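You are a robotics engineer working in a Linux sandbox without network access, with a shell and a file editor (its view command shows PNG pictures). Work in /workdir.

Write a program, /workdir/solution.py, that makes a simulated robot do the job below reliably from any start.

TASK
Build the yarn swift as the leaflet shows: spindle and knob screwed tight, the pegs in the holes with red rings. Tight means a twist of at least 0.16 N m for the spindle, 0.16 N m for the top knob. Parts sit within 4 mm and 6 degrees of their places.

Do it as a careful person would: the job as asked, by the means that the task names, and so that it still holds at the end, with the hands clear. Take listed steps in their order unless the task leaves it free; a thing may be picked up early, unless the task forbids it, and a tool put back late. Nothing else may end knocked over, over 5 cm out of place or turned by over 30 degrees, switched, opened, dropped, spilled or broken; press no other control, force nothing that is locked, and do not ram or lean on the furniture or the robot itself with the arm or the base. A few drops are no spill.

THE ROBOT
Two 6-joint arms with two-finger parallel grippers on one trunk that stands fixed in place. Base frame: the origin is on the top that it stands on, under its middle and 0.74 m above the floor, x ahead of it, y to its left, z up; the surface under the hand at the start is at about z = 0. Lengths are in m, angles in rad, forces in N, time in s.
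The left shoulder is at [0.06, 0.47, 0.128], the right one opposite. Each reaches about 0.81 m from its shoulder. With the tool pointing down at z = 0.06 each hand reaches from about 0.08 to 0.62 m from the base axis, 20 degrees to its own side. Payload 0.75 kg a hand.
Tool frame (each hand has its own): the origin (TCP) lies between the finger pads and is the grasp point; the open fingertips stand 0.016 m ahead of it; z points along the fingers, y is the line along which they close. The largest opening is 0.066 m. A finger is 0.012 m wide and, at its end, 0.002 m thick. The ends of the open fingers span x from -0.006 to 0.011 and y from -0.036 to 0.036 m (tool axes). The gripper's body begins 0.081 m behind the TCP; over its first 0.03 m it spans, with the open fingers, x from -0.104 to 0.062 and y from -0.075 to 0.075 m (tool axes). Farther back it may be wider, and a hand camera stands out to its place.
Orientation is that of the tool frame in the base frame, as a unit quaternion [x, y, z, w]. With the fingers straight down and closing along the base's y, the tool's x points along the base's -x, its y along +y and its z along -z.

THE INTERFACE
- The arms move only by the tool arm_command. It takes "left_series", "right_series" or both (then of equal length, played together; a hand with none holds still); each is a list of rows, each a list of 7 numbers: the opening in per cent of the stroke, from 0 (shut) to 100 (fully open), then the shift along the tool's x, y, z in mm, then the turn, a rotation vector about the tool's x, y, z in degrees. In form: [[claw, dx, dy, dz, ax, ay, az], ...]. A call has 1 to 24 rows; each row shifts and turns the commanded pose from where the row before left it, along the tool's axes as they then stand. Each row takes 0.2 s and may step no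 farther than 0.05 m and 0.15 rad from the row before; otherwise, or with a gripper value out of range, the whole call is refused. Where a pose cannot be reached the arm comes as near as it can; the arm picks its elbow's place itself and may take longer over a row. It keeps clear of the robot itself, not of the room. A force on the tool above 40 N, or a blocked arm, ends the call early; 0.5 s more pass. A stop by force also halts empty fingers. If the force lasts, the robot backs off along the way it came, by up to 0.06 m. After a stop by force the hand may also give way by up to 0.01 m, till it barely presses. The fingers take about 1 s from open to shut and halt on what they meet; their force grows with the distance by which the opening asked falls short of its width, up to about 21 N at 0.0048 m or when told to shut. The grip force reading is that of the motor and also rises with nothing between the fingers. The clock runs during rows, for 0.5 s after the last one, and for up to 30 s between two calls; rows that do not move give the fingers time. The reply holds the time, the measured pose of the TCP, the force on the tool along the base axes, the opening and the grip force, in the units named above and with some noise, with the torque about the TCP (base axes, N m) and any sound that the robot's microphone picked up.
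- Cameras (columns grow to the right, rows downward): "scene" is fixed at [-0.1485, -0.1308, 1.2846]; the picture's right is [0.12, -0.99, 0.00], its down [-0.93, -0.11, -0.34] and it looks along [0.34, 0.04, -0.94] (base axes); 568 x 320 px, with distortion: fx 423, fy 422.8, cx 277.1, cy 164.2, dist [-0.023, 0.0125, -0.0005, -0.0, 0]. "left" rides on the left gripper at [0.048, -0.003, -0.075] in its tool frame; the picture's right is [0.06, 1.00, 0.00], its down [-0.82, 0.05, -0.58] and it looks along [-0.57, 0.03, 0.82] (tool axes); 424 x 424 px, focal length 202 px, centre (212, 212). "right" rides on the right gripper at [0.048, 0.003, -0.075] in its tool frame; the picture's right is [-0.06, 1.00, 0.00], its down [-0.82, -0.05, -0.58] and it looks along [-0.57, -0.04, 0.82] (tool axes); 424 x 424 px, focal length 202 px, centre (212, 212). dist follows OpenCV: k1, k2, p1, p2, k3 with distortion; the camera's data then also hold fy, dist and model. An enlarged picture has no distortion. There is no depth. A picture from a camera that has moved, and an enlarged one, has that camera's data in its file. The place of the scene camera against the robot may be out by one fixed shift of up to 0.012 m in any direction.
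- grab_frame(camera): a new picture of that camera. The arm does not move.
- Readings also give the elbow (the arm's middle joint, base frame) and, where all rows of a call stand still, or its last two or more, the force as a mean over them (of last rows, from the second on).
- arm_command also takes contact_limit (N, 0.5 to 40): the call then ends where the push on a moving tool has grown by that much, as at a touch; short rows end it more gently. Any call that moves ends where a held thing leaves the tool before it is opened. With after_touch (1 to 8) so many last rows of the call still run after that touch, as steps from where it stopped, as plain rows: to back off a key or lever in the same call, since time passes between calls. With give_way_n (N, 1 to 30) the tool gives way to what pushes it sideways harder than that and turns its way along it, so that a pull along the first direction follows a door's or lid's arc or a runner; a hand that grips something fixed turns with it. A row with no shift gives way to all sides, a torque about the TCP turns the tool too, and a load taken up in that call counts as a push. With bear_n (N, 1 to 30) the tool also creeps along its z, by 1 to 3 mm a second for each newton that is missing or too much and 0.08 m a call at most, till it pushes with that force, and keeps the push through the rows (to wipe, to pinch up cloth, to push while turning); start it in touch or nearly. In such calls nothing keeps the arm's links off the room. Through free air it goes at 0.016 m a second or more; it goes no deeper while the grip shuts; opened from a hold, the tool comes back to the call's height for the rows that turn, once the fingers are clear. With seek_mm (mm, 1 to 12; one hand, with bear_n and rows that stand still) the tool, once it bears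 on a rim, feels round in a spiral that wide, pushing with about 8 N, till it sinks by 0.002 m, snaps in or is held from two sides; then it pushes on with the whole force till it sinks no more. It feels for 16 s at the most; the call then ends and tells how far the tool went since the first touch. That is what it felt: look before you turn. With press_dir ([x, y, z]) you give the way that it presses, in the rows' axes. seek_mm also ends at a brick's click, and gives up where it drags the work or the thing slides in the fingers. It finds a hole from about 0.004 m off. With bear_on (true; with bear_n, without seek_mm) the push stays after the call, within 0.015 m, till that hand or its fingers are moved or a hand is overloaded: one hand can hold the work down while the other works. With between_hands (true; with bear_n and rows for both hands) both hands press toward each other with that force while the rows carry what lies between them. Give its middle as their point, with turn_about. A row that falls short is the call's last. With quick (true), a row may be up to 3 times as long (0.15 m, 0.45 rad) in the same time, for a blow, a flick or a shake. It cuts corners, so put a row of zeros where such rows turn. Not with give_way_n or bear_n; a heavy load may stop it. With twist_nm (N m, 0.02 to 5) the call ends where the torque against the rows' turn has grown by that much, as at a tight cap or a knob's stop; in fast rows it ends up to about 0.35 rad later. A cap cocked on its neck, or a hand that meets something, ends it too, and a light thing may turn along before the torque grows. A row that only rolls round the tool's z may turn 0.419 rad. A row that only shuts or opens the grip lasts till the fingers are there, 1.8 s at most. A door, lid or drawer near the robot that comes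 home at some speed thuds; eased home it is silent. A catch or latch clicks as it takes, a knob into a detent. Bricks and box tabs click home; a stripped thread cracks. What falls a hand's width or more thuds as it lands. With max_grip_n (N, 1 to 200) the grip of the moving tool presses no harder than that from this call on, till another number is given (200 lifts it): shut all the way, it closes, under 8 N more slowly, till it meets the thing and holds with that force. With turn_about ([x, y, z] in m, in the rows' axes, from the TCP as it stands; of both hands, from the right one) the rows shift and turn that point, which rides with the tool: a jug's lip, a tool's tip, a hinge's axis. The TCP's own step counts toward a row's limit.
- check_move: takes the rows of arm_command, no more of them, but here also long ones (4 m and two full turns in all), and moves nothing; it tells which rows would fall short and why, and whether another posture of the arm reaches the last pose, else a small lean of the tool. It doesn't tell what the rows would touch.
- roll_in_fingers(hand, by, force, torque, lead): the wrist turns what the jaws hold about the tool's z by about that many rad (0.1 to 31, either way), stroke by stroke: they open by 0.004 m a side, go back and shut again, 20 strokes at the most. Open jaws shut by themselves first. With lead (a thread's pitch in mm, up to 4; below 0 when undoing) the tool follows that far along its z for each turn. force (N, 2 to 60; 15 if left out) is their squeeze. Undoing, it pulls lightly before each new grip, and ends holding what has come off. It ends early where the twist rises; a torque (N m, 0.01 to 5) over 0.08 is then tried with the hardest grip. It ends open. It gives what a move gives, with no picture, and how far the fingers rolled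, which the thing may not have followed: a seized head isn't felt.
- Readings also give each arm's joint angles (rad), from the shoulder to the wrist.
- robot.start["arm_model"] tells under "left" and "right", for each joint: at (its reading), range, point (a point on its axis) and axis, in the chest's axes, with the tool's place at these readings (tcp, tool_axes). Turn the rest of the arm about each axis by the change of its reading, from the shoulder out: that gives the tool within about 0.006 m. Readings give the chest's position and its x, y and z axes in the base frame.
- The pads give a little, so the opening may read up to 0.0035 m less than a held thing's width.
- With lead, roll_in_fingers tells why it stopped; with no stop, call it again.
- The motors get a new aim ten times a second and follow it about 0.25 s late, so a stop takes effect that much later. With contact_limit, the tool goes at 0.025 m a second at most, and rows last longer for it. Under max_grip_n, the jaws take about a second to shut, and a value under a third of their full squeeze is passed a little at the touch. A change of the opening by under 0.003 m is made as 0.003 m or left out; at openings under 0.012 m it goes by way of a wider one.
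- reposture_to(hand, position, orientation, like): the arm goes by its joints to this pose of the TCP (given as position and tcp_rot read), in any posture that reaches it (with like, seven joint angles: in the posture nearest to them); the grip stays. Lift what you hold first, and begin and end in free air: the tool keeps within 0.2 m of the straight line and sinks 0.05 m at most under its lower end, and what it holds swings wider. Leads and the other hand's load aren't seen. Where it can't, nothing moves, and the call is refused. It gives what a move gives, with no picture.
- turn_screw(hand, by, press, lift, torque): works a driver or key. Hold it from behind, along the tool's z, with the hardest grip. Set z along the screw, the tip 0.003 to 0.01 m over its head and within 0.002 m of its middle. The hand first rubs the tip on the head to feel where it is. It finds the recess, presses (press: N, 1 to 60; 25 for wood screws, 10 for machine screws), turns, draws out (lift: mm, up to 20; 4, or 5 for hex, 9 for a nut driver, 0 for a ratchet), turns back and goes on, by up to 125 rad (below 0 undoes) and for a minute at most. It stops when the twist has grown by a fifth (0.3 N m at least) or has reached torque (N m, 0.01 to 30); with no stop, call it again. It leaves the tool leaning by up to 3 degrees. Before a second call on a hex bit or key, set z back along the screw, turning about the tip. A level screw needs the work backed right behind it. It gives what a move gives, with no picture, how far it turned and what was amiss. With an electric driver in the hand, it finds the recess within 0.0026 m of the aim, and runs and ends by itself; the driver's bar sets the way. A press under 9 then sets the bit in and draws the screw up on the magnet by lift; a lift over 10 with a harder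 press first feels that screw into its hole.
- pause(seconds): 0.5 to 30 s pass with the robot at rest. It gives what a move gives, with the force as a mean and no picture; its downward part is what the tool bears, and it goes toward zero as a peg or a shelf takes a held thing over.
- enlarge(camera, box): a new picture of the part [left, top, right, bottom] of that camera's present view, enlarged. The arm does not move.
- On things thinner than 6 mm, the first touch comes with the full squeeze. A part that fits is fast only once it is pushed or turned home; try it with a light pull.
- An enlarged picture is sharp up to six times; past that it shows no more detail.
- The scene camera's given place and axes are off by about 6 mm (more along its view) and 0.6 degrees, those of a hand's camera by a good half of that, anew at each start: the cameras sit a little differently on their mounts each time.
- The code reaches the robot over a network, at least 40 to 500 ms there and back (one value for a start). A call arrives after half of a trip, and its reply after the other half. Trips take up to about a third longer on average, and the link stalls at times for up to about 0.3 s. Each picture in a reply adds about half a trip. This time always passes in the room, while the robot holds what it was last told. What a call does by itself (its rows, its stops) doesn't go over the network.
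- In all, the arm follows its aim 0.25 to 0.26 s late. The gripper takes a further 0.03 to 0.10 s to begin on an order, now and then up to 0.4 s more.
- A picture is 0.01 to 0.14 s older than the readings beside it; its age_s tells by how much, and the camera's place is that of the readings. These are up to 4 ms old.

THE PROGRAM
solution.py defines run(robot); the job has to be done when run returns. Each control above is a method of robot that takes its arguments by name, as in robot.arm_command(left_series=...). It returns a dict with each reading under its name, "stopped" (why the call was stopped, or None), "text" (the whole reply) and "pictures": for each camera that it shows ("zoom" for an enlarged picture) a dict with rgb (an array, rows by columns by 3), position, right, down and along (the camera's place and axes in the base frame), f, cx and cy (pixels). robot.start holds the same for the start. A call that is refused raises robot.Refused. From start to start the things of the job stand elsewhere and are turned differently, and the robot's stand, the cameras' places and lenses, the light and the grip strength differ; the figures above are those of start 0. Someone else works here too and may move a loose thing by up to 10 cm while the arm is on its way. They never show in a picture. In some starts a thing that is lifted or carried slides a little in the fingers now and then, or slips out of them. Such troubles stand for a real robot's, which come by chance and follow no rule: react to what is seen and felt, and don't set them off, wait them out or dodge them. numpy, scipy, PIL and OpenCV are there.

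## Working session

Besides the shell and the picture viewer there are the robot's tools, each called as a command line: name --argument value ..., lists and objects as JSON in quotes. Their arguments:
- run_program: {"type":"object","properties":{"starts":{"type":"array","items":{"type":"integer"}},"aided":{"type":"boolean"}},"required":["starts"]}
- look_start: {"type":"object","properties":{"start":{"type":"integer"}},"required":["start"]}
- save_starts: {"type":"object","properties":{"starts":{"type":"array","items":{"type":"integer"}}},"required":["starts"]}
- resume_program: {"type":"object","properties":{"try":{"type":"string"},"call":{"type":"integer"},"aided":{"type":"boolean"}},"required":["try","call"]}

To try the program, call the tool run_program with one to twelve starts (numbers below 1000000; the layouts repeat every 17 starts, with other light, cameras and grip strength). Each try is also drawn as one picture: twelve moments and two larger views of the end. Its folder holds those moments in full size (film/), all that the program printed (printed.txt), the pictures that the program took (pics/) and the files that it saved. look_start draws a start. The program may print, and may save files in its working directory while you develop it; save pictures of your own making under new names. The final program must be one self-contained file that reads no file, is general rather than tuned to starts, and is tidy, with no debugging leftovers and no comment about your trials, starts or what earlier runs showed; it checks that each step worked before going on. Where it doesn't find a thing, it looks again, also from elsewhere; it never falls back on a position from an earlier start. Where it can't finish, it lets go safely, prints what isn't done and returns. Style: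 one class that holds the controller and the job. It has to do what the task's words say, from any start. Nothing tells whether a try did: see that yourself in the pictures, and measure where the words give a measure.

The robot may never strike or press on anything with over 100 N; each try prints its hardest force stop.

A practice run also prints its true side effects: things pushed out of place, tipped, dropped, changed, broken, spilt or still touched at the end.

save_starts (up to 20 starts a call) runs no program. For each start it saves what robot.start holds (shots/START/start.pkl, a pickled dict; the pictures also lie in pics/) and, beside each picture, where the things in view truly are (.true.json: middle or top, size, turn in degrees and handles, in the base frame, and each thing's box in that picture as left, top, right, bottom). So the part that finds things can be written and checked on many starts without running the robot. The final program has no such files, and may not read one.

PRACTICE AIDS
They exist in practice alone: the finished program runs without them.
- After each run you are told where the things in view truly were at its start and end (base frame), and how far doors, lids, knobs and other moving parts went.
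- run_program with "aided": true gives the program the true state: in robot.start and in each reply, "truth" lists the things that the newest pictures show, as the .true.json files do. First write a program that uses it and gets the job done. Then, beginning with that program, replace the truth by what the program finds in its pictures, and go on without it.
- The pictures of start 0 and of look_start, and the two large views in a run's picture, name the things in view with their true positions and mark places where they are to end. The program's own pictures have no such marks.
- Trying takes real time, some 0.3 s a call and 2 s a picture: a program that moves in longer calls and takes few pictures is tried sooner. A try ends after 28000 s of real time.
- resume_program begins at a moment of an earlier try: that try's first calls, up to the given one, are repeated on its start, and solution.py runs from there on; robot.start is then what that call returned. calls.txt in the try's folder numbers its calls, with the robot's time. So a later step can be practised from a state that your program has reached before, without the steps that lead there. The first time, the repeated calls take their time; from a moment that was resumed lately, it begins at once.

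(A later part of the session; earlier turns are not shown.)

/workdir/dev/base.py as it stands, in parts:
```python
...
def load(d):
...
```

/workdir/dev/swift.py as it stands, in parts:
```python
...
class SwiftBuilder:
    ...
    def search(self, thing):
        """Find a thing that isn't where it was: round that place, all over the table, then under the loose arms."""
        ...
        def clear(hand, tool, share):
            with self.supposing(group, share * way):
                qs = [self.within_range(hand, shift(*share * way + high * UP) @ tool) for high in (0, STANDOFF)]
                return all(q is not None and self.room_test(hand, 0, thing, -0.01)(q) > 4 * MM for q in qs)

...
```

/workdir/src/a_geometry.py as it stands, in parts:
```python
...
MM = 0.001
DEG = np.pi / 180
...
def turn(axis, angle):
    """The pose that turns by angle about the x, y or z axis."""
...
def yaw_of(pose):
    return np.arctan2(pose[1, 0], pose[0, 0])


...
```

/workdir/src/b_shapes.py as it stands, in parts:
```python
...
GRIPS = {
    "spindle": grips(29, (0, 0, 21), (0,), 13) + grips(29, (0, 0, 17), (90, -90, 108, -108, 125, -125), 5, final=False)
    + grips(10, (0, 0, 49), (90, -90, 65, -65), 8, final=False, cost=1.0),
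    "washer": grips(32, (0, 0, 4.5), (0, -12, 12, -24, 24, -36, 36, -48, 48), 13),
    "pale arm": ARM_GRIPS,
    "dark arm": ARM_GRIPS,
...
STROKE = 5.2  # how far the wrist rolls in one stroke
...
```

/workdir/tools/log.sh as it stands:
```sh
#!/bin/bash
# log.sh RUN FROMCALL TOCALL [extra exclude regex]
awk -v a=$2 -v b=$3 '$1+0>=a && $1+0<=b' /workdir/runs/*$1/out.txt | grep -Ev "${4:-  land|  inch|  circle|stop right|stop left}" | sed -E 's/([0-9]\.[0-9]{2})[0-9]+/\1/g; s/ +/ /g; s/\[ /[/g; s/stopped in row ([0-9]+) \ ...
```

View /workdir/view/a.png

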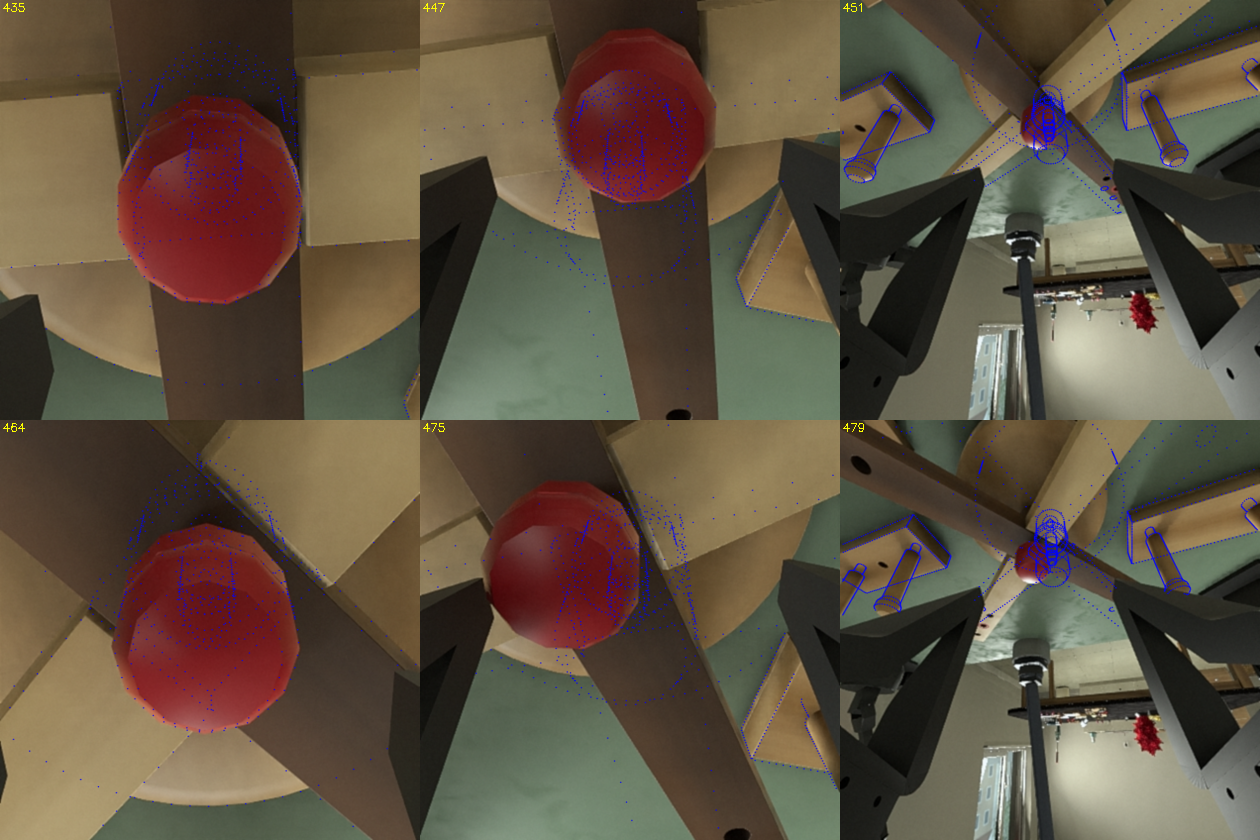

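```bash
cd /workdir && cat > /tmp/a.py <<'E'
from dev.ds import *
import re,glob
np.set_printoptions(precision=1,suppress=True)
for f in sorted(glob.glob('runs/03[456]_*/out.txt')):
    run=f.split('/')[1]; L=open(f).read().split('\n')
    for i,l in enumerate(L):
        if 'has left its place' in l and 'TROUBLE' in l:
            n=int(l.split()[0]); 
            nxt=next((x for x in L[i:] if 'last look knob' in x or 'last look spindle' in x),None)
            if not nxt: continue
            m=int(nxt.split()[0])
            try: a=pickle.load(open(f'runs/{run}/p/{n}.pkl','rb')); c=pickle.load(open(f'runs/{run}/p/{m}.pkl','rb'))
            except Exception as e: print(run,n,e); continue
            fa=dict(a['things'])['foot']; fc=dict(c['things'])['foot']
            d=(fc-fa)[:3,3]; Tend=a['tool']@turn('z',STROKE)
            st=[x for x in L[:i] if ' stroke ' in x][-1]
            print(run,n,l.split('TROUBLE')[1][:12],'base',d/MM,'endtool',Tend[:3,:3].T@d/MM,'newtool',a['tool'][:3,:3].T@d/MM,'tool-foot',(a['tool']-fa)[:3,3]/MM,'dyaw %.0f'%((yaw_of(fc)-yaw_of(fa))/DEG),'armyaw-endtool %.0f'%((yaw_of(fa)-yaw_of(Tend))/DEG%90),st[-52:])
print(STROKE,GRIPS['knob'][0].tool,GRIPS['knob'][0].width)
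E
tools/py /tmp/a.py; grep -c regrip runs/036*/out.txt; sed -n 1,181p src/b_shapes.py | grep -n -i "knob\|STROKE\|PRESS\|GIVE\|TIGHT\|FINGERTIP"; grep -n "FINGERTIP\|def arm_balls" -A0 src/a_geometry.py
```

```text
034_start91 403  the knob ha base [16.5  8.3  0.1] endtool [ 6.6 17.3  0.3] newtool [18.3  2.3  0.3] tool-foot [  1.   -0.2 106.6] dyaw 5 armyaw-endtool 33 -112.54  106.27] [1.3, -0.6, 0.4] 27.599999999999998
036_start102 456  the knob ha base [16.1 -3.1 -0. ] endtool [-3.3 16.   0.2] newtool [12.6 10.5  0.2] tool-foot [ -0.1   0.8 105. ] dyaw -2 armyaw-endtool 31 .08 [ 232.81 -176.86  101.68] [-0.5, -1.9, 1.9] 28.2
036_start107 446  the knob ha base [-18.6  -0.7   0.1] endtool [ -1.5 -18.5  -0.3] newtool [-17.1  -7.3  -0.3] tool-foot [ -1.1  -1.9 106.7] dyaw 3 armyaw-endtool 43 .07 [ 266.18 -159.61  106.51] [-0.2, -1.2, 4.3] 27.7
036_start109 482  the knob ha base [16.1  2.5  0.2] endtool [ 0.5 16.3 -0.1] newtool [14.6  7.1 -0.1] tool-foot [  1.   -0.3 105.5] dyaw -2 armyaw-endtool 77 179.75  101.24] [0.6, -1.6, -0.3] 27.900000000000002
036_start110 447  the knob ha base [18.5  3.1 -0. ] endtool [ 5.4 17.9  0.4] newtool [18.4  3.6  0.4] tool-foot [  2.3  -2.  107.3] dyaw 4 armyaw-endtool 29  0.1 [ 314.92 -158.16  107.38] [1.8, -2.1, 0.0] 27.3
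036_start110 475  the knob ha base [ 9.8 15.   0.1] endtool [16.4  7.1  0.1] newtool [ 14.  -11.2   0.1] tool-foot [  1.7  -1.2 106.7] dyaw 15 armyaw-endtool 35 0.07 [ 334.76 -155.48  106.62] [0.0, -1.9, 1.5] 27.3
036_start118 420  the knob ha base [17.3  1.1 -0.3] endtool [ 0.  17.3  0.4] newtool [15.3  8.1  0.4] tool-foot [ -0.1  -2.3 104.6] dyaw 3 armyaw-endtool 35 138.35  104.76] [-0.4, -1.6, 2.5] 27.799999999999997
5.2 [[-1.  0.  0. -0.]
 [ 0.  1.  0.  0.]
 [-0.  0. -1.  0.]
 [ 0.  0.  0.  1.]] 0.029
runs/036_start102/out.txt:12
runs/036_start106/out.txt:12
runs/036_start107/out.txt:12
runs/036_start109/out.txt:12
runs/036_start110/out.txt:12
runs/036_start111/out.txt:12
runs/036_start112/out.txt:12
runs/036_start113/out.txt:12
runs/036_start115/out.txt:12
runs/036_start116/out.txt:12
runs/036_start117/out.txt:12
runs/036_start118/out.txt:12
106:    "knob": turned("red", [(14.45, 1), (14.7, 16.9), (11.7, 22.5)], [(15, 0, 24)], marks=[(4.2, 1), (14.7, 11.8)],
129:    "knob": [(11.25, 0), (11.25, 180), (14.5, 90), (14.5, 120)], "washer": [(4, 0), (16, 90)]}.items()}
137:    "knob": ((0, 90, 180), [(45,), (145,)]), "washer": ((0,), [(25,), (50,), (70,)])}.items()}
144:                   @ shift(-FINGERTIP[0] * (pitch != 0), 0, -(ahead + 4 * abs(np.sin(2 * pitch * DEG))) * MM))
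157:    "knob": grips(29, (0, 0, 12), (0,), 8) + grips(29, (0, 0, 12), (-15, 15, -30, 30, -45, 45, 90, -90), 6, final=False)
162:# Where the fingertips may press on a large thing to drag it, from its middle.
163:PRESS_SPOTS = {"foot": np.vstack([ring_points([0, 0, 0], radius, 16)[0] for radius in (0.04, 0.06)]),
174:         "knob": seat(83, 10), "peg": seat(2, 16)}
175:STROKE = 5.2  # how far the wrist rolls in one stroke
177:TIGHT = 0.22  # N m beyond the torque that is read while a screw runs free
178:RUNNING_PRESS = 4  # N
179:GIVE = np.array([0.3, 0.3, 0.7]) * MM  # how far the command is moved for each N that is read too much
180:SCREWS = ("spindle", "knob")
111:FINGERTIP = np.array([2.5, 0, 16]) * MM
--
167:def arm_balls(hand, q, gap):
```

```bash
cd /workdir && grep -n "=====\|TROUBLE\|EXC" runs/036_start117/out.txt | cut -c1-150 | cut -d: -f2-; grep -n "force\|N " runs/036_start117/replies.txt | cut -c1-330 | head -30
```

```text
0 0 ===== finding the parts real 0 cpu 0
63 95 ===== putting on the spindle real 137 cpu 16
123 230 ===== tightening the spindle real 324 cpu 22
210 402 ===== putting on the washer real 555 cpu 24
251 473 ===== putting on the pale arm real 643 cpu 29
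299 551 ===== putting on the dark arm real 764 cpu 52
336 607 ===== putting on the knob real 859 cpu 61
378 680 ===== tightening the knob real 996 cpu 65
486 876 TROUBLE the knob slipped out of the right hand
488 879 ===== tightening the knob real 1440 cpu 70
530 956 ===== setting a peg in the pale arm real 1576 cpu 98
573 1020 ===== setting a peg in the pale arm real 1696 cpu 106
605 1067 ===== setting a peg in the dark arm real 1781 cpu 111
659 1156 ===== setting a peg in the dark arm real 1957 cpu 121
702 1238 ===== the last look real 2126 cpu 130
727 1281 ===== done real 2193 cpu 134
727 1281 ===== done real 2193 cpu 134
468:468 arm_command 856.6 ('right', [0.2044, -0.3212, 0.0988], [-0.7, -1.4, 4.0], [0.0, -0.07, -0.04], 0.0248) ['stops so far: 1, the hardest at 44 N', 'stopped in row 1 (right hand): the force on the tool passed its limit at 44 N (the readings are from after the stop); the commanded pose is now the measured one']
469:469 arm_command 857.7 ('right', [0.2045, -0.3216, 0.0987], [-0.1, -1.8, 6.2], [-0.22, 0.12, 0.05], 0.0248) ['stops so far: 2, the hardest at 66 N', 'stopped in row 1 (right hand): the force on the tool passed its limit at 66 N (the readings are from after the stop); the commanded pose is now the measured one']
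470:470 arm_command 858.7 ('right', [0.2046, -0.3218, 0.0987], [-0.5, -0.9, 5.4], [-0.28, 0.22, 0.04], 0.0245) ['stops so far: 3, the hardest at 66 N', 'stopped in row 1 (right hand): the force on the tool passed its limit at 47 N (the readings are from after the stop); the commanded pose is now the measured one']
471:471 arm_command 859.7 ('right', [0.2047, -0.322, 0.0988], [1.1, 0.2, 5.4], [-0.37, 0.41, 0.02], 0.0245) ['stops so far: 4, the hardest at 66 N', 'stopped in row 1 (right hand): the force on the tool passed its limit at 46 N (the readings are from after the stop); the commanded pose is now the measured one']
473:473 arm_command 861.8 ('right', [0.2051, -0.3232, 0.0989], [1.1, -0.2, 5.0], [-0.38, 0.52, 0.04], 0.0238) ['stops so far: 5, the hardest at 66 N', 'stopped in row 1 (right hand): the force on the tool passed its limit at 46 N (the readings are from after the stop); the commanded pose is now the measured one']
474:474 arm_command 862.9 ('right', [0.2051, -0.3234, 0.0991], [-0.5, 0.6, 6.8], [-0.54, 0.65, 0.06], 0.0238) ['stops so far: 6, the hardest at 66 N', 'stopped in row 1 (right hand): the force on the tool passed its limit at 45 N (the readings are from after the stop); the commanded pose is now the measured one']
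475:475 arm_command 864.0 ('right', [0.2052, -0.3235, 0.0993], [0.2, -0.6, 6.7], [-0.58, 0.71, 0.08], 0.0238) ['stops so far: 7, the hardest at 66 N', 'stopped in row 1 (right hand): the force on the tool passed its limit at 41 N (the readings are from after the stop); the commanded pose is now the measured one']
476:476 arm_command 865.2 ('right', [0.2053, -0.3237, 0.0995], [0.6, -0.5, 7.3], [-0.58, 0.67, 0.08], 0.0238) ['stops so far: 8, the hardest at 66 N', 'stopped in row 1 (right hand): the force on the tool passed its limit at 46 N (the readings are from after the stop); the commanded pose is now the measured one']
477:477 arm_command 866.2 ('right', [0.2054, -0.3239, 0.0996], [0.9, 0.3, 6.5], [-0.57, 0.71, 0.06], 0.0238) ['stops so far: 9, the hardest at 66 N', 'stopped in row 1 (right hand): the force on the tool passed its limit at 46 N (the readings are from after the stop); the commanded pose is now the measured one']
478:478 arm_command 867.3 ('right', [0.2055, -0.3243, 0.1001], [1.3, -0.6, 7.3], [-0.63, 0.75, 0.06], 0.0238) ['stops so far: 10, the hardest at 66 N', 'stopped in row 1 (right hand): the force on the tool passed its limit at 52 N (the readings are from after the stop); the commanded pose is now the measured one']
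480:480 arm_command 869.7 ('right', [0.2064, -0.3266, 0.1001], [-0.9, 0.4, 6.5], [-0.52, 0.71, 0.02], 0.0234) ['stops so far: 11, the hardest at 66 N', 'stopped in row 1 (right hand): the force on the tool passed its limit at 40 N (the readings are from after the stop); the commanded pose is now the measured one']
481:481 arm_command 870.9 ('right', [0.2063, -0.3271, 0.1004], [-0.9, 0.4, 6.4], [-0.39, 0.59, -0.01], 0.023) ['stops so far: 12, the hardest at 66 N', 'stopped in row 1 (right hand): the force on the tool passed its limit at 46 N (the readings are from after the stop); the commanded pose is now the measured one']
482:482 arm_command 871.9 ('right', [0.2058, -0.3276, 0.1004], [0.4, -0.3, 3.1], [-0.37, 0.46, -0.02], 0.0223) ['stops so far: 13, the hardest at 66 N', 'stopped in row 1 (right hand): the force on the tool passed its limit at 51 N (the readings are from after the stop); the commanded pose is now the measured one']
483:483 arm_command 872.9 ('right', [0.2058, -0.3281, 0.1004], [0.3, -0.2, 4.4], [-0.34, 0.34, 0.07], 0.022) ['stops so far: 14, the hardest at 66 N', 'stopped in row 1 (right hand): the force on the tool passed its limit at 51 N (the readings are from after the stop); the commanded pose is now the measured one']
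484:484 arm_command 874.0 ('right', [0.2059, -0.3286, 0.1005], [0.2, 0.3, 2.3], [-0.35, 0.4, -0.03], 0.0216) ['stops so far: 15, the hardest at 66 N', 'stopped in row 1 (right hand): the force on the tool passed its limit at 46 N (the readings are from after the stop); the commanded pose is now the measured one']
485:485 arm_command 875.0 ('right', [0.2059, -0.329, 0.1006], [0.1, 1.1, 3.6], [-0.36, 0.42, 0.01], 0.0212) ['stops so far: 16, the hardest at 66 N', 'stopped in row 1 (right hand): the force on the tool passed its limit at 47 N (the readings are from after the stop); the commanded pose is now the measured one']
```

```bash
cd /workdir && tools/log.sh 036_start117 378 530 "land|reached" | cut -c1-130 | awk '!/stop right the force/' | head -150
```

```text
378 680 ===== tightening the knob real 996 cpu 65
385 688 swift 0.66 [-6.21 5.76 0.31 -11.81]
389 702 last look knob 0.66 [0.01 -0.53 2.11 -0.3 -0.23 -0.01]
393 710 gap knob 28.40
394 715 stroke None -0.93 0.07 [220.74 -310.1 109.72] [0.5, 0.2, 3.9] 28.09
395 719 stroke None 0.87 0.08 [220.57 -309.98 109.44] [-1.5, -0.5, 4.1] 28.09
396 722 stroke None 2.6 0.07 [220.58 -310.27 109.06] [0.1, 1.7, 0.3] 28.09
396 722 height 4.10
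400 728 regrip 0.66 [0.87 -0.02 -0.61]
403 732 gap knob 28.40
404 738 stroke None -0.81 0.08 [220.92 -312.53 108. ] [-2.9, -2.3, 9.1] 28.40
405 741 stroke None 1.01 0.08 [218.01 -311.45 107.74] [0.7, 1.6, -2.6] 28.40
406 744 stroke None 2.6 0.13 [220.48 -309.57 107.23] [-1.1, -0.5, 7.4] 28.40
406 744 height 2.88
410 750 regrip 0.67 [0.55 -0.58 0.16]
413 754 gap knob 28.09
414 759 stroke None -0.82 0.08 [219.51 -313.65 106.89] [-0.6, 0.5, 3.1] 28.09
415 763 stroke None 1.02 0.04 [218.49 -312.24 106.37] [0.6, 1.0, -0.1] 28.09
416 766 stroke None 2.6 0.05 [219.88 -311.51 105.89] [-1.4, -0.2, 4.9] 28.09
416 766 height 1.70
420 772 regrip 0.68 [0.3 -0.72 0.19]
423 776 gap knob 28.09
424 780 stroke None -0.81 0.11 [218.38 -316.75 106.08] [-1.0, -0.2, 7.4] 28.09
425 784 stroke None 1.02 0.04 [216.2 -314.76 105.66] [-0.3, 2.1, -2.0] 28.09
426 787 stroke None 2.61 0.06 [218.11 -313.5 105.3 ] [-0.6, -1.0, 8.1] 28.09
426 787 height 0.44
430 792 regrip 0.7 [0.28 -0.8 0.01]
433 797 gap knob 28.79
434 801 stroke None -0.81 0.1 [216.23 -318.46 105.7 ] [-0.2, 0.6, 3.2] 28.79
435 805 stroke None 1.01 0.02 [214.9 -316.34 105.24] [-1.3, -0.9, 2.8] 28.79
436 808 stroke None 2.61 0.04 [216.8 -315.19 104.96] [-0.9, 0.1, 4.3] 28.40
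436 808 height -0.62
440 813 regrip 0.68 [0.55 -0.66 -0.3 ]
444 818 gap knob 27.0
445 823 stroke None -0.83 0.08 [213.99 -321.46 102.2 ] [-3.4, -2.2, 10.6] 27.0
446 826 stroke None 0.99 0.05 [212.82 -321.11 102.45] [1.3, 2.8, -4.6] 27.0
447 830 stroke None 2.61 0.08 [214.49 -320.24 101.74] [-3.7, -2.9, 10.0] 27.0
447 830 height -1.84
451 835 regrip 0.44 [-2.48 1.77 -0.21]
456 844 gap knob 28.09
457 847 stop right TQ9 asked; the commanded pose is now the measured one
457 847 stroke TQ9 -1.57 -0.12 [207.31 -323.72 103.32] [-1.0, 0.0, 3.6] 27.7
458 848 inch 0.0 [-4.9, -7.2, 31.2] [207.93 -324.34 101.1 ] -91.46
459 849 inch 0.03 [4.7, 4.1, -0.1] [207.17 -325.56 101.43] -89.48
460 850 inch 0.16 [-5.7, -5.8, 31.2] [207.15 -325.65 101.02] -88.10
461 851 inch 0.13 [4.8, 5.1, 1.3] [206.94 -325.86 101.3 ] -86.58
462 851 inch 0.09 [-4.7, -7.2, 27.3] [207.15 -326.81 98.68] -84.75
463 852 inch -0.04 [3.0, 1.4, 9.5] [206.96 -327.43 98.6 ] -81.99
464 853 inch 0.13 [-2.5, -5.6, 31.0] [207.12 -327.72 98.18] -80.99
465 854 inch 0.14 [2.4, 0.7, 9.5] [206.94 -328.54 98.4 ] -78.64
466 854 inch 0.3 [-4.0, -6.2, 34.7] [207. -328.93 98.08] -77.41
467 856 inch 0.18 [4.1, 1.0, 10.0] [207.11 -329.75 98.41] -75.12
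468 857 stop right stopped in row 1 (right hand): the force on the tool passed its limit at 44 N (the readings are from after the 
468 857 inch -0.11 [-0.7, -1.4, 4.0] [207.22 -330.03 98.41] -73.37
469 858 stop right stopped in row 1 (right hand): the force on the tool passed its limit at 66 N (the readings are from after the 
469 858 inch -0.02 [-0.1, -1.8, 6.2] [207.25 -330.37 98.23] -73.38
470 859 stop right stopped in row 1 (right hand): the force on the tool passed its limit at 47 N (the readings are from after the 
470 859 inch -0.03 [-0.5, -0.9, 5.4] [207.29 -330.54 98.18] -73.79
471 860 stop right stopped in row 1 (right hand): the force on the tool passed its limit at 46 N (the readings are from after the 
471 860 inch -0.05 [1.1, 0.2, 5.4] [207.36 -330.71 98.25] -73.85
472 861 stop right TQ2 asked; the commanded pose is now the measured one
472 861 stroke TQ2 -1.26 -0.19 [207.45 -331.62 98.45] [-0.7, -0.8, 2.7] 24.09
473 862 stop right stopped in row 1 (right hand): the force on the tool passed its limit at 46 N (the readings are from after the 
473 862 inch -0.03 [1.1, -0.2, 5.0] [207.66 -331.86 98.27] -73.33
474 863 stop right stopped in row 1 (right hand): the force on the tool passed its limit at 45 N (the readings are from after the 
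474 863 inch -0.01 [-0.5, 0.6, 6.8] [207.64 -332.01 98.43] -73.20
475 864 stop right stopped in row 1 (right hand): the force on the tool passed its limit at 41 N (the readings are from after the 
475 864 inch 0.01 [0.2, -0.6, 6.7] [207.72 -332.05 98.59] -72.83
476 865 stop right stopped in row 1 (right hand): the force on the tool passed its limit at 46 N (the readings are from after the 
476 865 inch 0.01 [0.6, -0.5, 7.3] [207.78 -332.22 98.75] -73.11
477 866 stop right stopped in row 1 (right hand): the force on the tool passed its limit at 46 N (the readings are from after the 
477 866 inch -0.01 [0.9, 0.3, 6.5] [207.9 -332.36 98.85] -72.75
478 867 stop right stopped in row 1 (right hand): the force on the tool passed its limit at 52 N (the readings are from after the 
478 867 inch -0.01 [1.3, -0.6, 7.3] [207.91 -332.71 99.26] -73.09
479 868 stop right TQ3 asked; the commanded pose is now the measured one
479 868 stroke TQ3 -1.2 -0.28 [208.53 -334.72 99.22] [-0.6, -1.5, 4.8] 23.4
480 870 stop right stopped in row 1 (right hand): the force on the tool passed its limit at 40 N (the readings are from after the 
480 870 inch -0.05 [-0.9, 0.4, 6.5] [208.71 -334.95 99.21] -70.53
481 871 stop right stopped in row 1 (right hand): the force on the tool passed its limit at 46 N (the readings are from after the 
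481 871 inch -0.08 [-0.9, 0.4, 6.4] [208.58 -335.37 99.46] -69.41
482 872 stop right stopped in row 1 (right hand): the force on the tool passed its limit at 51 N (the readings are from after the 
482 872 inch -0.09 [0.4, -0.3, 3.1] [208.13 -335.8 99.47] -67.72
483 873 stop right stopped in row 1 (right hand): the force on the tool passed its limit at 51 N (the readings are from after the 
483 873 inch 0.0 [0.3, -0.2, 4.4] [208.23 -336.23 99.53] -66.41
484 874 stop right stopped in row 1 (right hand): the force on the tool passed its limit at 46 N (the readings are from after the 
484 874 inch -0.1 [0.2, 0.3, 2.3] [208.28 -336.67 99.59] -65.83
485 875 stop right stopped in row 1 (right hand): the force on the tool passed its limit at 47 N (the readings are from after the 
485 875 inch -0.06 [0.1, 1.1, 3.6] [208.27 -337.03 99.67] -65.18
486 876 stop right TQ3 asked; the commanded pose is now the measured one
486 876 TROUBLE the knob slipped out of the right hand
488 879 ===== tightening the knob real 1440 cpu 70
495 887 swift 0.31 [2.07 1.62 -1.35 13.74]
495 887 swift 0.36 [0.67 7.63 -0.75 13.86]
501 902 swift 0.31 [1.48 1.1 -0.9 13.84]
509 917 swift 0.5 [-0.52 9.85 -0.11 13.47]
515 936 swift 0.62 [0.15 -0.23 0.55 -0.41]
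518 941 last look knob 0.66 [-0.46 -0.84 2.94 0.06 0.05 -0.13]
522 948 gap knob 28.40
523 950 stop right TQ2 asked; the commanded pose is now the measured one
523 950 stroke TQ2 -2.11 -0.24 [207.48 -319.48 105.52] [-0.9, -0.1, 3.2] 28.40
524 950 inch -0.03 [-2.7, -0.7, 16.6] [207.55 -319.55 104.99] -121.20
525 951 inch 0.17 [-3.9, -1.4, 14.3] [207.59 -319.52 105.01] -119.63
526 952 inch 0.25 [-2.0, -0.6, 15.8] [207.59 -319.53 105.02] -118.01
527 953 inch 0.29 [-1.1, -0.2, 18.0] [207.59 -319.72 104.91] -115.99
527 953 height -2.46
530 956 ===== setting a peg in the pale arm real 1576 cpu 98
```

```bash
cd /workdir && cat > /tmp/a.py <<'E'
from dev.ds import *
import re,glob
np.set_printoptions(precision=2,suppress=True)
R=[]
for f in sorted(glob.glob('runs/03[3456]_*/out.txt')):
    L=open(f).read().split('\n'); ser=[]
    def flush():
        if len(ser)>=3:
            F=np.array([s[0][2] for s in ser]); P=np.array(ser[0][1]); 
            press=np.minimum(14+np.arange(len(F)),24)
            d=0.7*(press[1:]-F[:-1]); dF=np.diff(F)
            r=min(np.hypot(P[0]-60,P[1]-s*470) for s in (1,-1))
            R.append((r,P[2],(d@dF)/(d@d),np.abs(d).max(),F.round(0)[:12].tolist(),np.array([s[1][2] for s in ser])[[0,-1]]))
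        ser.clear()
    for l in L:
        m=re.search(r'inch (\S+) \[(.*?)\] \[(.*?)\]',l)
        if m: ser.append(([float(x) for x in m[2].split(',')],[float(x) for x in m[3].split()]))
        else: flush()
for r in sorted(R,key=lambda r:r[0]): print('%.0f z%.0f k %.2f dmax %.1f'%r[:4],*r[4:])
E
tools/py /tmp/a.py; sed -n 100,188p src/a_geometry.py
```

```text
208 z101 k 2.78 dmax 11.7 [31.0, -0.0, 31.0, 1.0, 27.0, 10.0, 31.0, 10.0, 35.0, 10.0] [101.1   98.41]
211 z105 k 1.84 dmax 1.2 [17.0, 14.0, 16.0, 18.0] [104.99 104.91]
235 z58 k 1.91 dmax 3.6 [14.0, 14.0, 18.0, 16.0, 14.0, 22.0, 17.0, 23.0, 18.0, 23.0, 22.0] [57.71 53.37]
272 z98 k 2.32 dmax 8.0 [26.0, 5.0, 20.0, 15.0, 18.0, 20.0, 19.0, 24.0, 22.0, 22.0, 26.0, 22.0] [98.05 98.21]
279 z103 k 2.28 dmax 7.4 [26.0, 6.0, 19.0, 16.0] [102.51 102.39]
282 z101 k 1.78 dmax 2.8 [19.0, 12.0, 16.0, 17.0, 17.0, 18.0, 20.0, 20.0, 23.0, 24.0, 22.0] [100.63  99.23]
287 z54 k 1.46 dmax 3.7 [16.0, 11.0, 12.0, 19.0, 16.0, 20.0] [53.93 50.47]
293 z57 k 1.67 dmax 3.6 [11.0, 17.0, 16.0, 16.0, 14.0, 21.0, 18.0, 21.0] [57.33 55.23]
306 z57 k 2.53 dmax 7.2 [14.0, 12.0, 13.0, 14.0, 17.0, 20.0, 18.0, 22.0, 25.0, 17.0, 34.0, 13.0] [57.46 52.33]
306 z101 k 1.90 dmax 2.0 [15.0, 18.0, 14.0, 17.0, 18.0, 18.0] [100.77 100.46]
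312 z99 k 2.12 dmax 5.5 [23.0, 9.0, 17.0, 16.0, 18.0] [98.68 98.38]
313 z101 k 0.89 dmax 2.0 [18.0, 14.0, 14.0, 16.0, 16.0, 17.0] [100.79  99.02]
320 z99 k 1.21 dmax 3.5 [10.0, 14.0, 16.0] [98.53 98.28]
320 z98 k 1.19 dmax 1.5 [14.0, 14.0, 17.0, 16.0, 17.0, 19.0, 20.0, 20.0] [98.06 97.29]
326 z100 k 1.74 dmax 1.8 [15.0, 13.0, 15.0, 19.0] [100.42  99.74]
328 z102 k 2.06 dmax 6.7 [25.0, 9.0, 18.0, 17.0, 17.0, 19.0, 19.0] [101.84 101.38]
329 z52 k 0.83 dmax 2.9 [13.0, 13.0, 13.0, 18.0, 16.0, 18.0] [52.06 50.88]
330 z57 k 1.12 dmax 5.7 [7.0, 16.0, 15.0, 15.0, 17.0, 17.0, 17.0, 19.0, 21.0] [57.32 52.45]
331 z56 k 1.84 dmax 4.2 [21.0, 12.0, 16.0, 14.0] [55.77 55.49]
334 z50 k 2.30 dmax 3.8 [15.0, 14.0, 13.0, 19.0, 17.0, 18.0, 20.0, 23.0, 18.0, 29.0, 19.0, 26.0] [49.53 50.22]
336 z56 k 1.26 dmax 4.1 [9.0, 15.0, 15.0, 15.0] [56.23 55.65]
340 z99 k 1.73 dmax 2.5 [18.0, 12.0, 16.0, 17.0, 16.0, 20.0, 19.0] [98.81 98.41]
341 z56 k 1.16 dmax 3.4 [10.0, 15.0, 17.0, 15.0, 16.0] [56.37 55.04]
345 z57 k 1.42 dmax 4.1 [9.0, 15.0, 16.0, 17.0, 14.0, 20.0] [57.04 56.39]
345 z103 k 1.57 dmax 4.5 [21.0, 14.0, 14.0, 18.0] [102.58 102.21]
345 z98 k 1.65 dmax 1.8 [12.0, 16.0, 16.0] [98.41 98.23]
349 z100 k 1.34 dmax 2.9 [14.0, 14.0, 16.0, 14.0, 18.0, 17.0, 21.0, 21.0] [100.24  97.87]
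354 z62 k 0.82 dmax 2.8 [14.0, 14.0, 16.0, 16.0, 18.0, 19.0, 17.0, 20.0, 22.0, 22.0, 22.0, 23.0] [62.14 53.15]
354 z57 k 0.25 dmax 2.0 [15.0, 14.0, 14.0, 15.0] [56.71 55.36]
357 z61 k 1.13 dmax 2.2 [18.0, 14.0, 15.0, 17.0, 17.0, 17.0, 20.0, 20.0, 22.0, 21.0] [61.06 60.19]
358 z99 k 1.25 dmax 2.2 [17.0, 13.0, 14.0, 16.0, 18.0] [98.67 98.67]
359 z102 k 0.99 dmax 3.0 [15.0, 13.0, 14.0, 16.0, 15.0, 19.0, 18.0] [101.89  98.68]
360 z56 k 1.99 dmax 6.2 [6.0, 18.0, 14.0] [56.44 56.25]
364 z57 k 1.69 dmax 5.7 [7.0, 17.0, 15.0, 14.0, 19.0] [57.36 56.9 ]
374 z59 k 0.93 dmax 2.4 [17.0, 17.0, 14.0, 16.0, 17.0, 18.0] [59.14 58.64]
375 z99 k 1.67 dmax 1.2 [16.0, 14.0, 16.0] [98.71 98.58]
375 z57 k 0.00 dmax 1.7 [15.0, 14.0, 15.0, 14.0] [56.96 56.43]
377 z103 k 0.31 dmax 2.0 [16.0, 15.0, 15.0, 15.0, 17.0, 18.0, 18.0, 20.0, 18.0] [102.86  99.32]
380 z98 k 0.99 dmax 1.8 [12.0, 15.0, 15.0, 16.0] [98.11 97.93]
382 z104 k 1.26 dmax 3.9 [21.0, 16.0, 15.0] [104.5  104.49]
386 z101 k 1.01 dmax 2.0 [13.0, 14.0, 15.0, 16.0, 16.0, 20.0, 19.0] [100.86 100.58]
395 z57 k 1.10 dmax 5.0 [8.0, 14.0, 14.0, 14.0, 16.0, 20.0, 19.0] [57.11 56.35]
395 z55 k 0.82 dmax 2.8 [11.0, 14.0, 13.0, 16.0, 16.0] [54.79 54.01]
401 z56 k 0.53 dmax 3.2 [10.0, 13.0, 15.0, 16.0, 13.0] [56.47 56.03]
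402 z58 k 0.89 dmax 3.1 [10.0, 15.0, 15.0, 16.0, 16.0, 17.0, 19.0, 20.0, 21.0] [57.69 56.84]
404 z57 k 1.84 dmax 7.2 [5.0, 18.0, 14.0] [56.94 56.64]
404 z56 k 0.57 dmax 2.9 [11.0, 12.0, 14.0, 16.0, 15.0] [56.34 55.75]
405 z99 k 1.08 dmax 2.2 [16.0, 15.0, 14.0, 15.0, 19.0, 19.0, 20.0, 20.0] [99.47 99.06]
409 z100 k 0.62 dmax 3.0 [19.0, 17.0, 16.0, 14.0] [99.94 99.78]
410 z55 k 0.99 dmax 3.6 [10.0, 14.0, 14.0, 15.0, 17.0] [55.19 54.58]
413 z101 k 1.11 dmax 2.5 [16.0, 12.0, 15.0, 16.0, 17.0, 17.0] [101.18 100.8 ]
414 z59 k 0.81 dmax 2.2 [12.0, 15.0, 14.0, 15.0, 17.0, 18.0] [58.88 57.92]
419 z52 k 0.75 dmax 4.3 [9.0, 13.0, 13.0, 15.0] [51.59 50.57]
421 z56 k 0.66 dmax 4.5 [8.0, 13.0, 13.0, 16.0, 16.0, 17.0, 17.0, 19.0] [56.49 51.5 ]
426 z101 k 0.68 dmax 2.5 [12.0, 13.0, 14.0, 14.0, 18.0] [101.46 101.28]


def distances(blocks, points):
    return all_distances(blocks, points).min(0)


# --------------------------------------------------------------- the robot

UPPER_ARM, ELBOW_BEND, FOREARM, HAND = 0.3059, 0.1959, 0.3, 0.1997
FRICTION = np.array([7, 9, 6, 6, 5, 6]) * 1e-3  # how far each joint trails its command
FULL_GAP = 66 * MM
FINGERTIP = np.array([2.5, 0, 16]) * MM


def shoulder(hand):
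    return np.array([0.06, 0.47 * SIDES[hand], 0.128])


def forward(hand, q):
    """The tool pose for heading, shoulder, elbow and the three wrist angles."""
    upper = shift(*shoulder(hand)) @ turn("z", q[0]) @ turn("y", q[1] + ELBOW_BEND)
    lower = upper @ shift(0, 0, UPPER_ARM) @ turn("y", q[2] - ELBOW_BEND)
    wrist = lower @ shift(0, 0, FOREARM) @ turn("z", q[3]) @ turn("y", q[4])
    return wrist @ turn("z", q[5]) @ shift(0, 0, HAND)


def joints_for(hand, pose):
    """The joint angles with the elbow up; beyond reach, those of the stretched arm."""
    x, y, z = pose[:3, 3] - HAND * pose[:3, 2] - shoulder(hand)
    heading, out = np.arctan2(y, x), np.hypot(x, y)
    span = np.clip(np.hypot(out, z), 0.05, UPPER_ARM + FOREARM - 1e-6)
    lean = np.arctan2(out, z) - np.arccos((UPPER_ARM**2 + span**2 - FOREARM**2) / (2 * UPPER_ARM * span))
    bend = np.arccos((span**2 - UPPER_ARM**2 - FOREARM**2) / (2 * UPPER_ARM * FOREARM))
    wrist = (turn("z", heading) @ turn("y", lean + bend))[:3, :3].T @ pose[:3, :3]
    return np.array([heading, lean - ELBOW_BEND, bend + ELBOW_BEND, np.arctan2(wrist[1, 2], wrist[0, 2]),
                     np.arccos(np.clip(wrist[2, 2], -1, 1)), np.arctan2(wrist[2, 1], -wrist[2, 0])])


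def joint_range(hand):
    """The part of the joints' ranges that is used; the trunk limits the inward heading."""
    heading = (-1.0, 1.32) if hand == "right" else (-1.32, 1.0)
    return np.array([heading, (-1.0, 1.17), (0.5, 2.85), (-2.6, 2.6), (0.2, 2.12), (-2.92, 2.92)]).T


def hand_balls():
    """Balls (x, y, z, radius) that cover one finger, and those that cover the hand's body."""
    finger = []
    for z, low, high, radius in ((14.5, -4, 9, 1.5), (10, -6, 10, 2.5), (5, -8, 11, 3.5), (-2, -11, 13, 5),
                                 (-10, -15, 15, 7), (-20, -19, 17, 10), (-33, -26, 23, 12),
                                 (-48, -30, 28, 14), (-64, -30, 28, 14)):
        finger += [(x, radius, z, radius) for x in np.linspace(low + radius, high - radius, 3)]
    body = [(x, y, -87, 15) for x in (-21, -2, 17) for y in np.linspace(-62, 62, 7)]
    body += [(50, 0, -82, 17), (33, 0, -95, 15), (-45, 0, -115, 20)]
    body += [(x, y, z, 20) for x in (-94, -72) for y in (-9, 9) for z in (-111, -122)]
    body += [(-8, 0, -120, 33), (0, 0, -150, 40), (0, 0, -180, 42), (0, 0, -205, 42)]
    return np.array(finger) * MM, np.array(body) * MM


FINGER_BALLS, BODY_BALLS = hand_balls()


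def tool_balls(tool, gap):
    finger = FINGER_BALLS + [0, gap / 2, 0, 0]
    balls = np.vstack([finger, finger * [1, -1, 1, 1], BODY_BALLS])
    return np.c_[carry(tool, balls[:, :3]), balls[:, 3]]


def arm_balls(hand, q, gap):
    """Balls that cover the whole arm, and the tool pose."""
    tool = forward(hand, q)
    elbow = shoulder(hand) + UPPER_ARM * (turn("z", q[0]) @ turn("y", q[1] + ELBOW_BEND))[:3, 2]
    wrist = tool[:3, 3] - HAND * tool[:3, 2]
    links = np.vstack([np.linspace(wrist, elbow, 8), np.linspace(elbow, shoulder(hand), 8)[1:4]])
    return np.vstack([tool_balls(tool, gap), np.c_[links, np.full(len(links), 0.042)]]), tool


def robot_blocks():
    """The camera post and the arms' bases."""
    blocks = [column(np.eye(4), 0.055, (0, 0.1)), column(np.eye(4), 0.03, (0, 1.0))]
    for hand in SIDES:
        base = shift(*shoulder(hand)[:2], 0)
        blocks += [column(base, radius, (0, height)) for radius, height in ((0.11, 0.08), (0.09, 0.1), (0.065, 0.19))]
    return blocks


def ball_distance(first, second):
    """The least distance between two sets of balls."""
    square = (first[:, :3]**2).sum(1)[:, None] + (second[:, :3]**2).sum(1) - 2 * first[:, :3] @ second[:, :3].T
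    return (np.sqrt(np.maximum(square, 0)) - first[:, 3:] - second[:, 3]).min()
```

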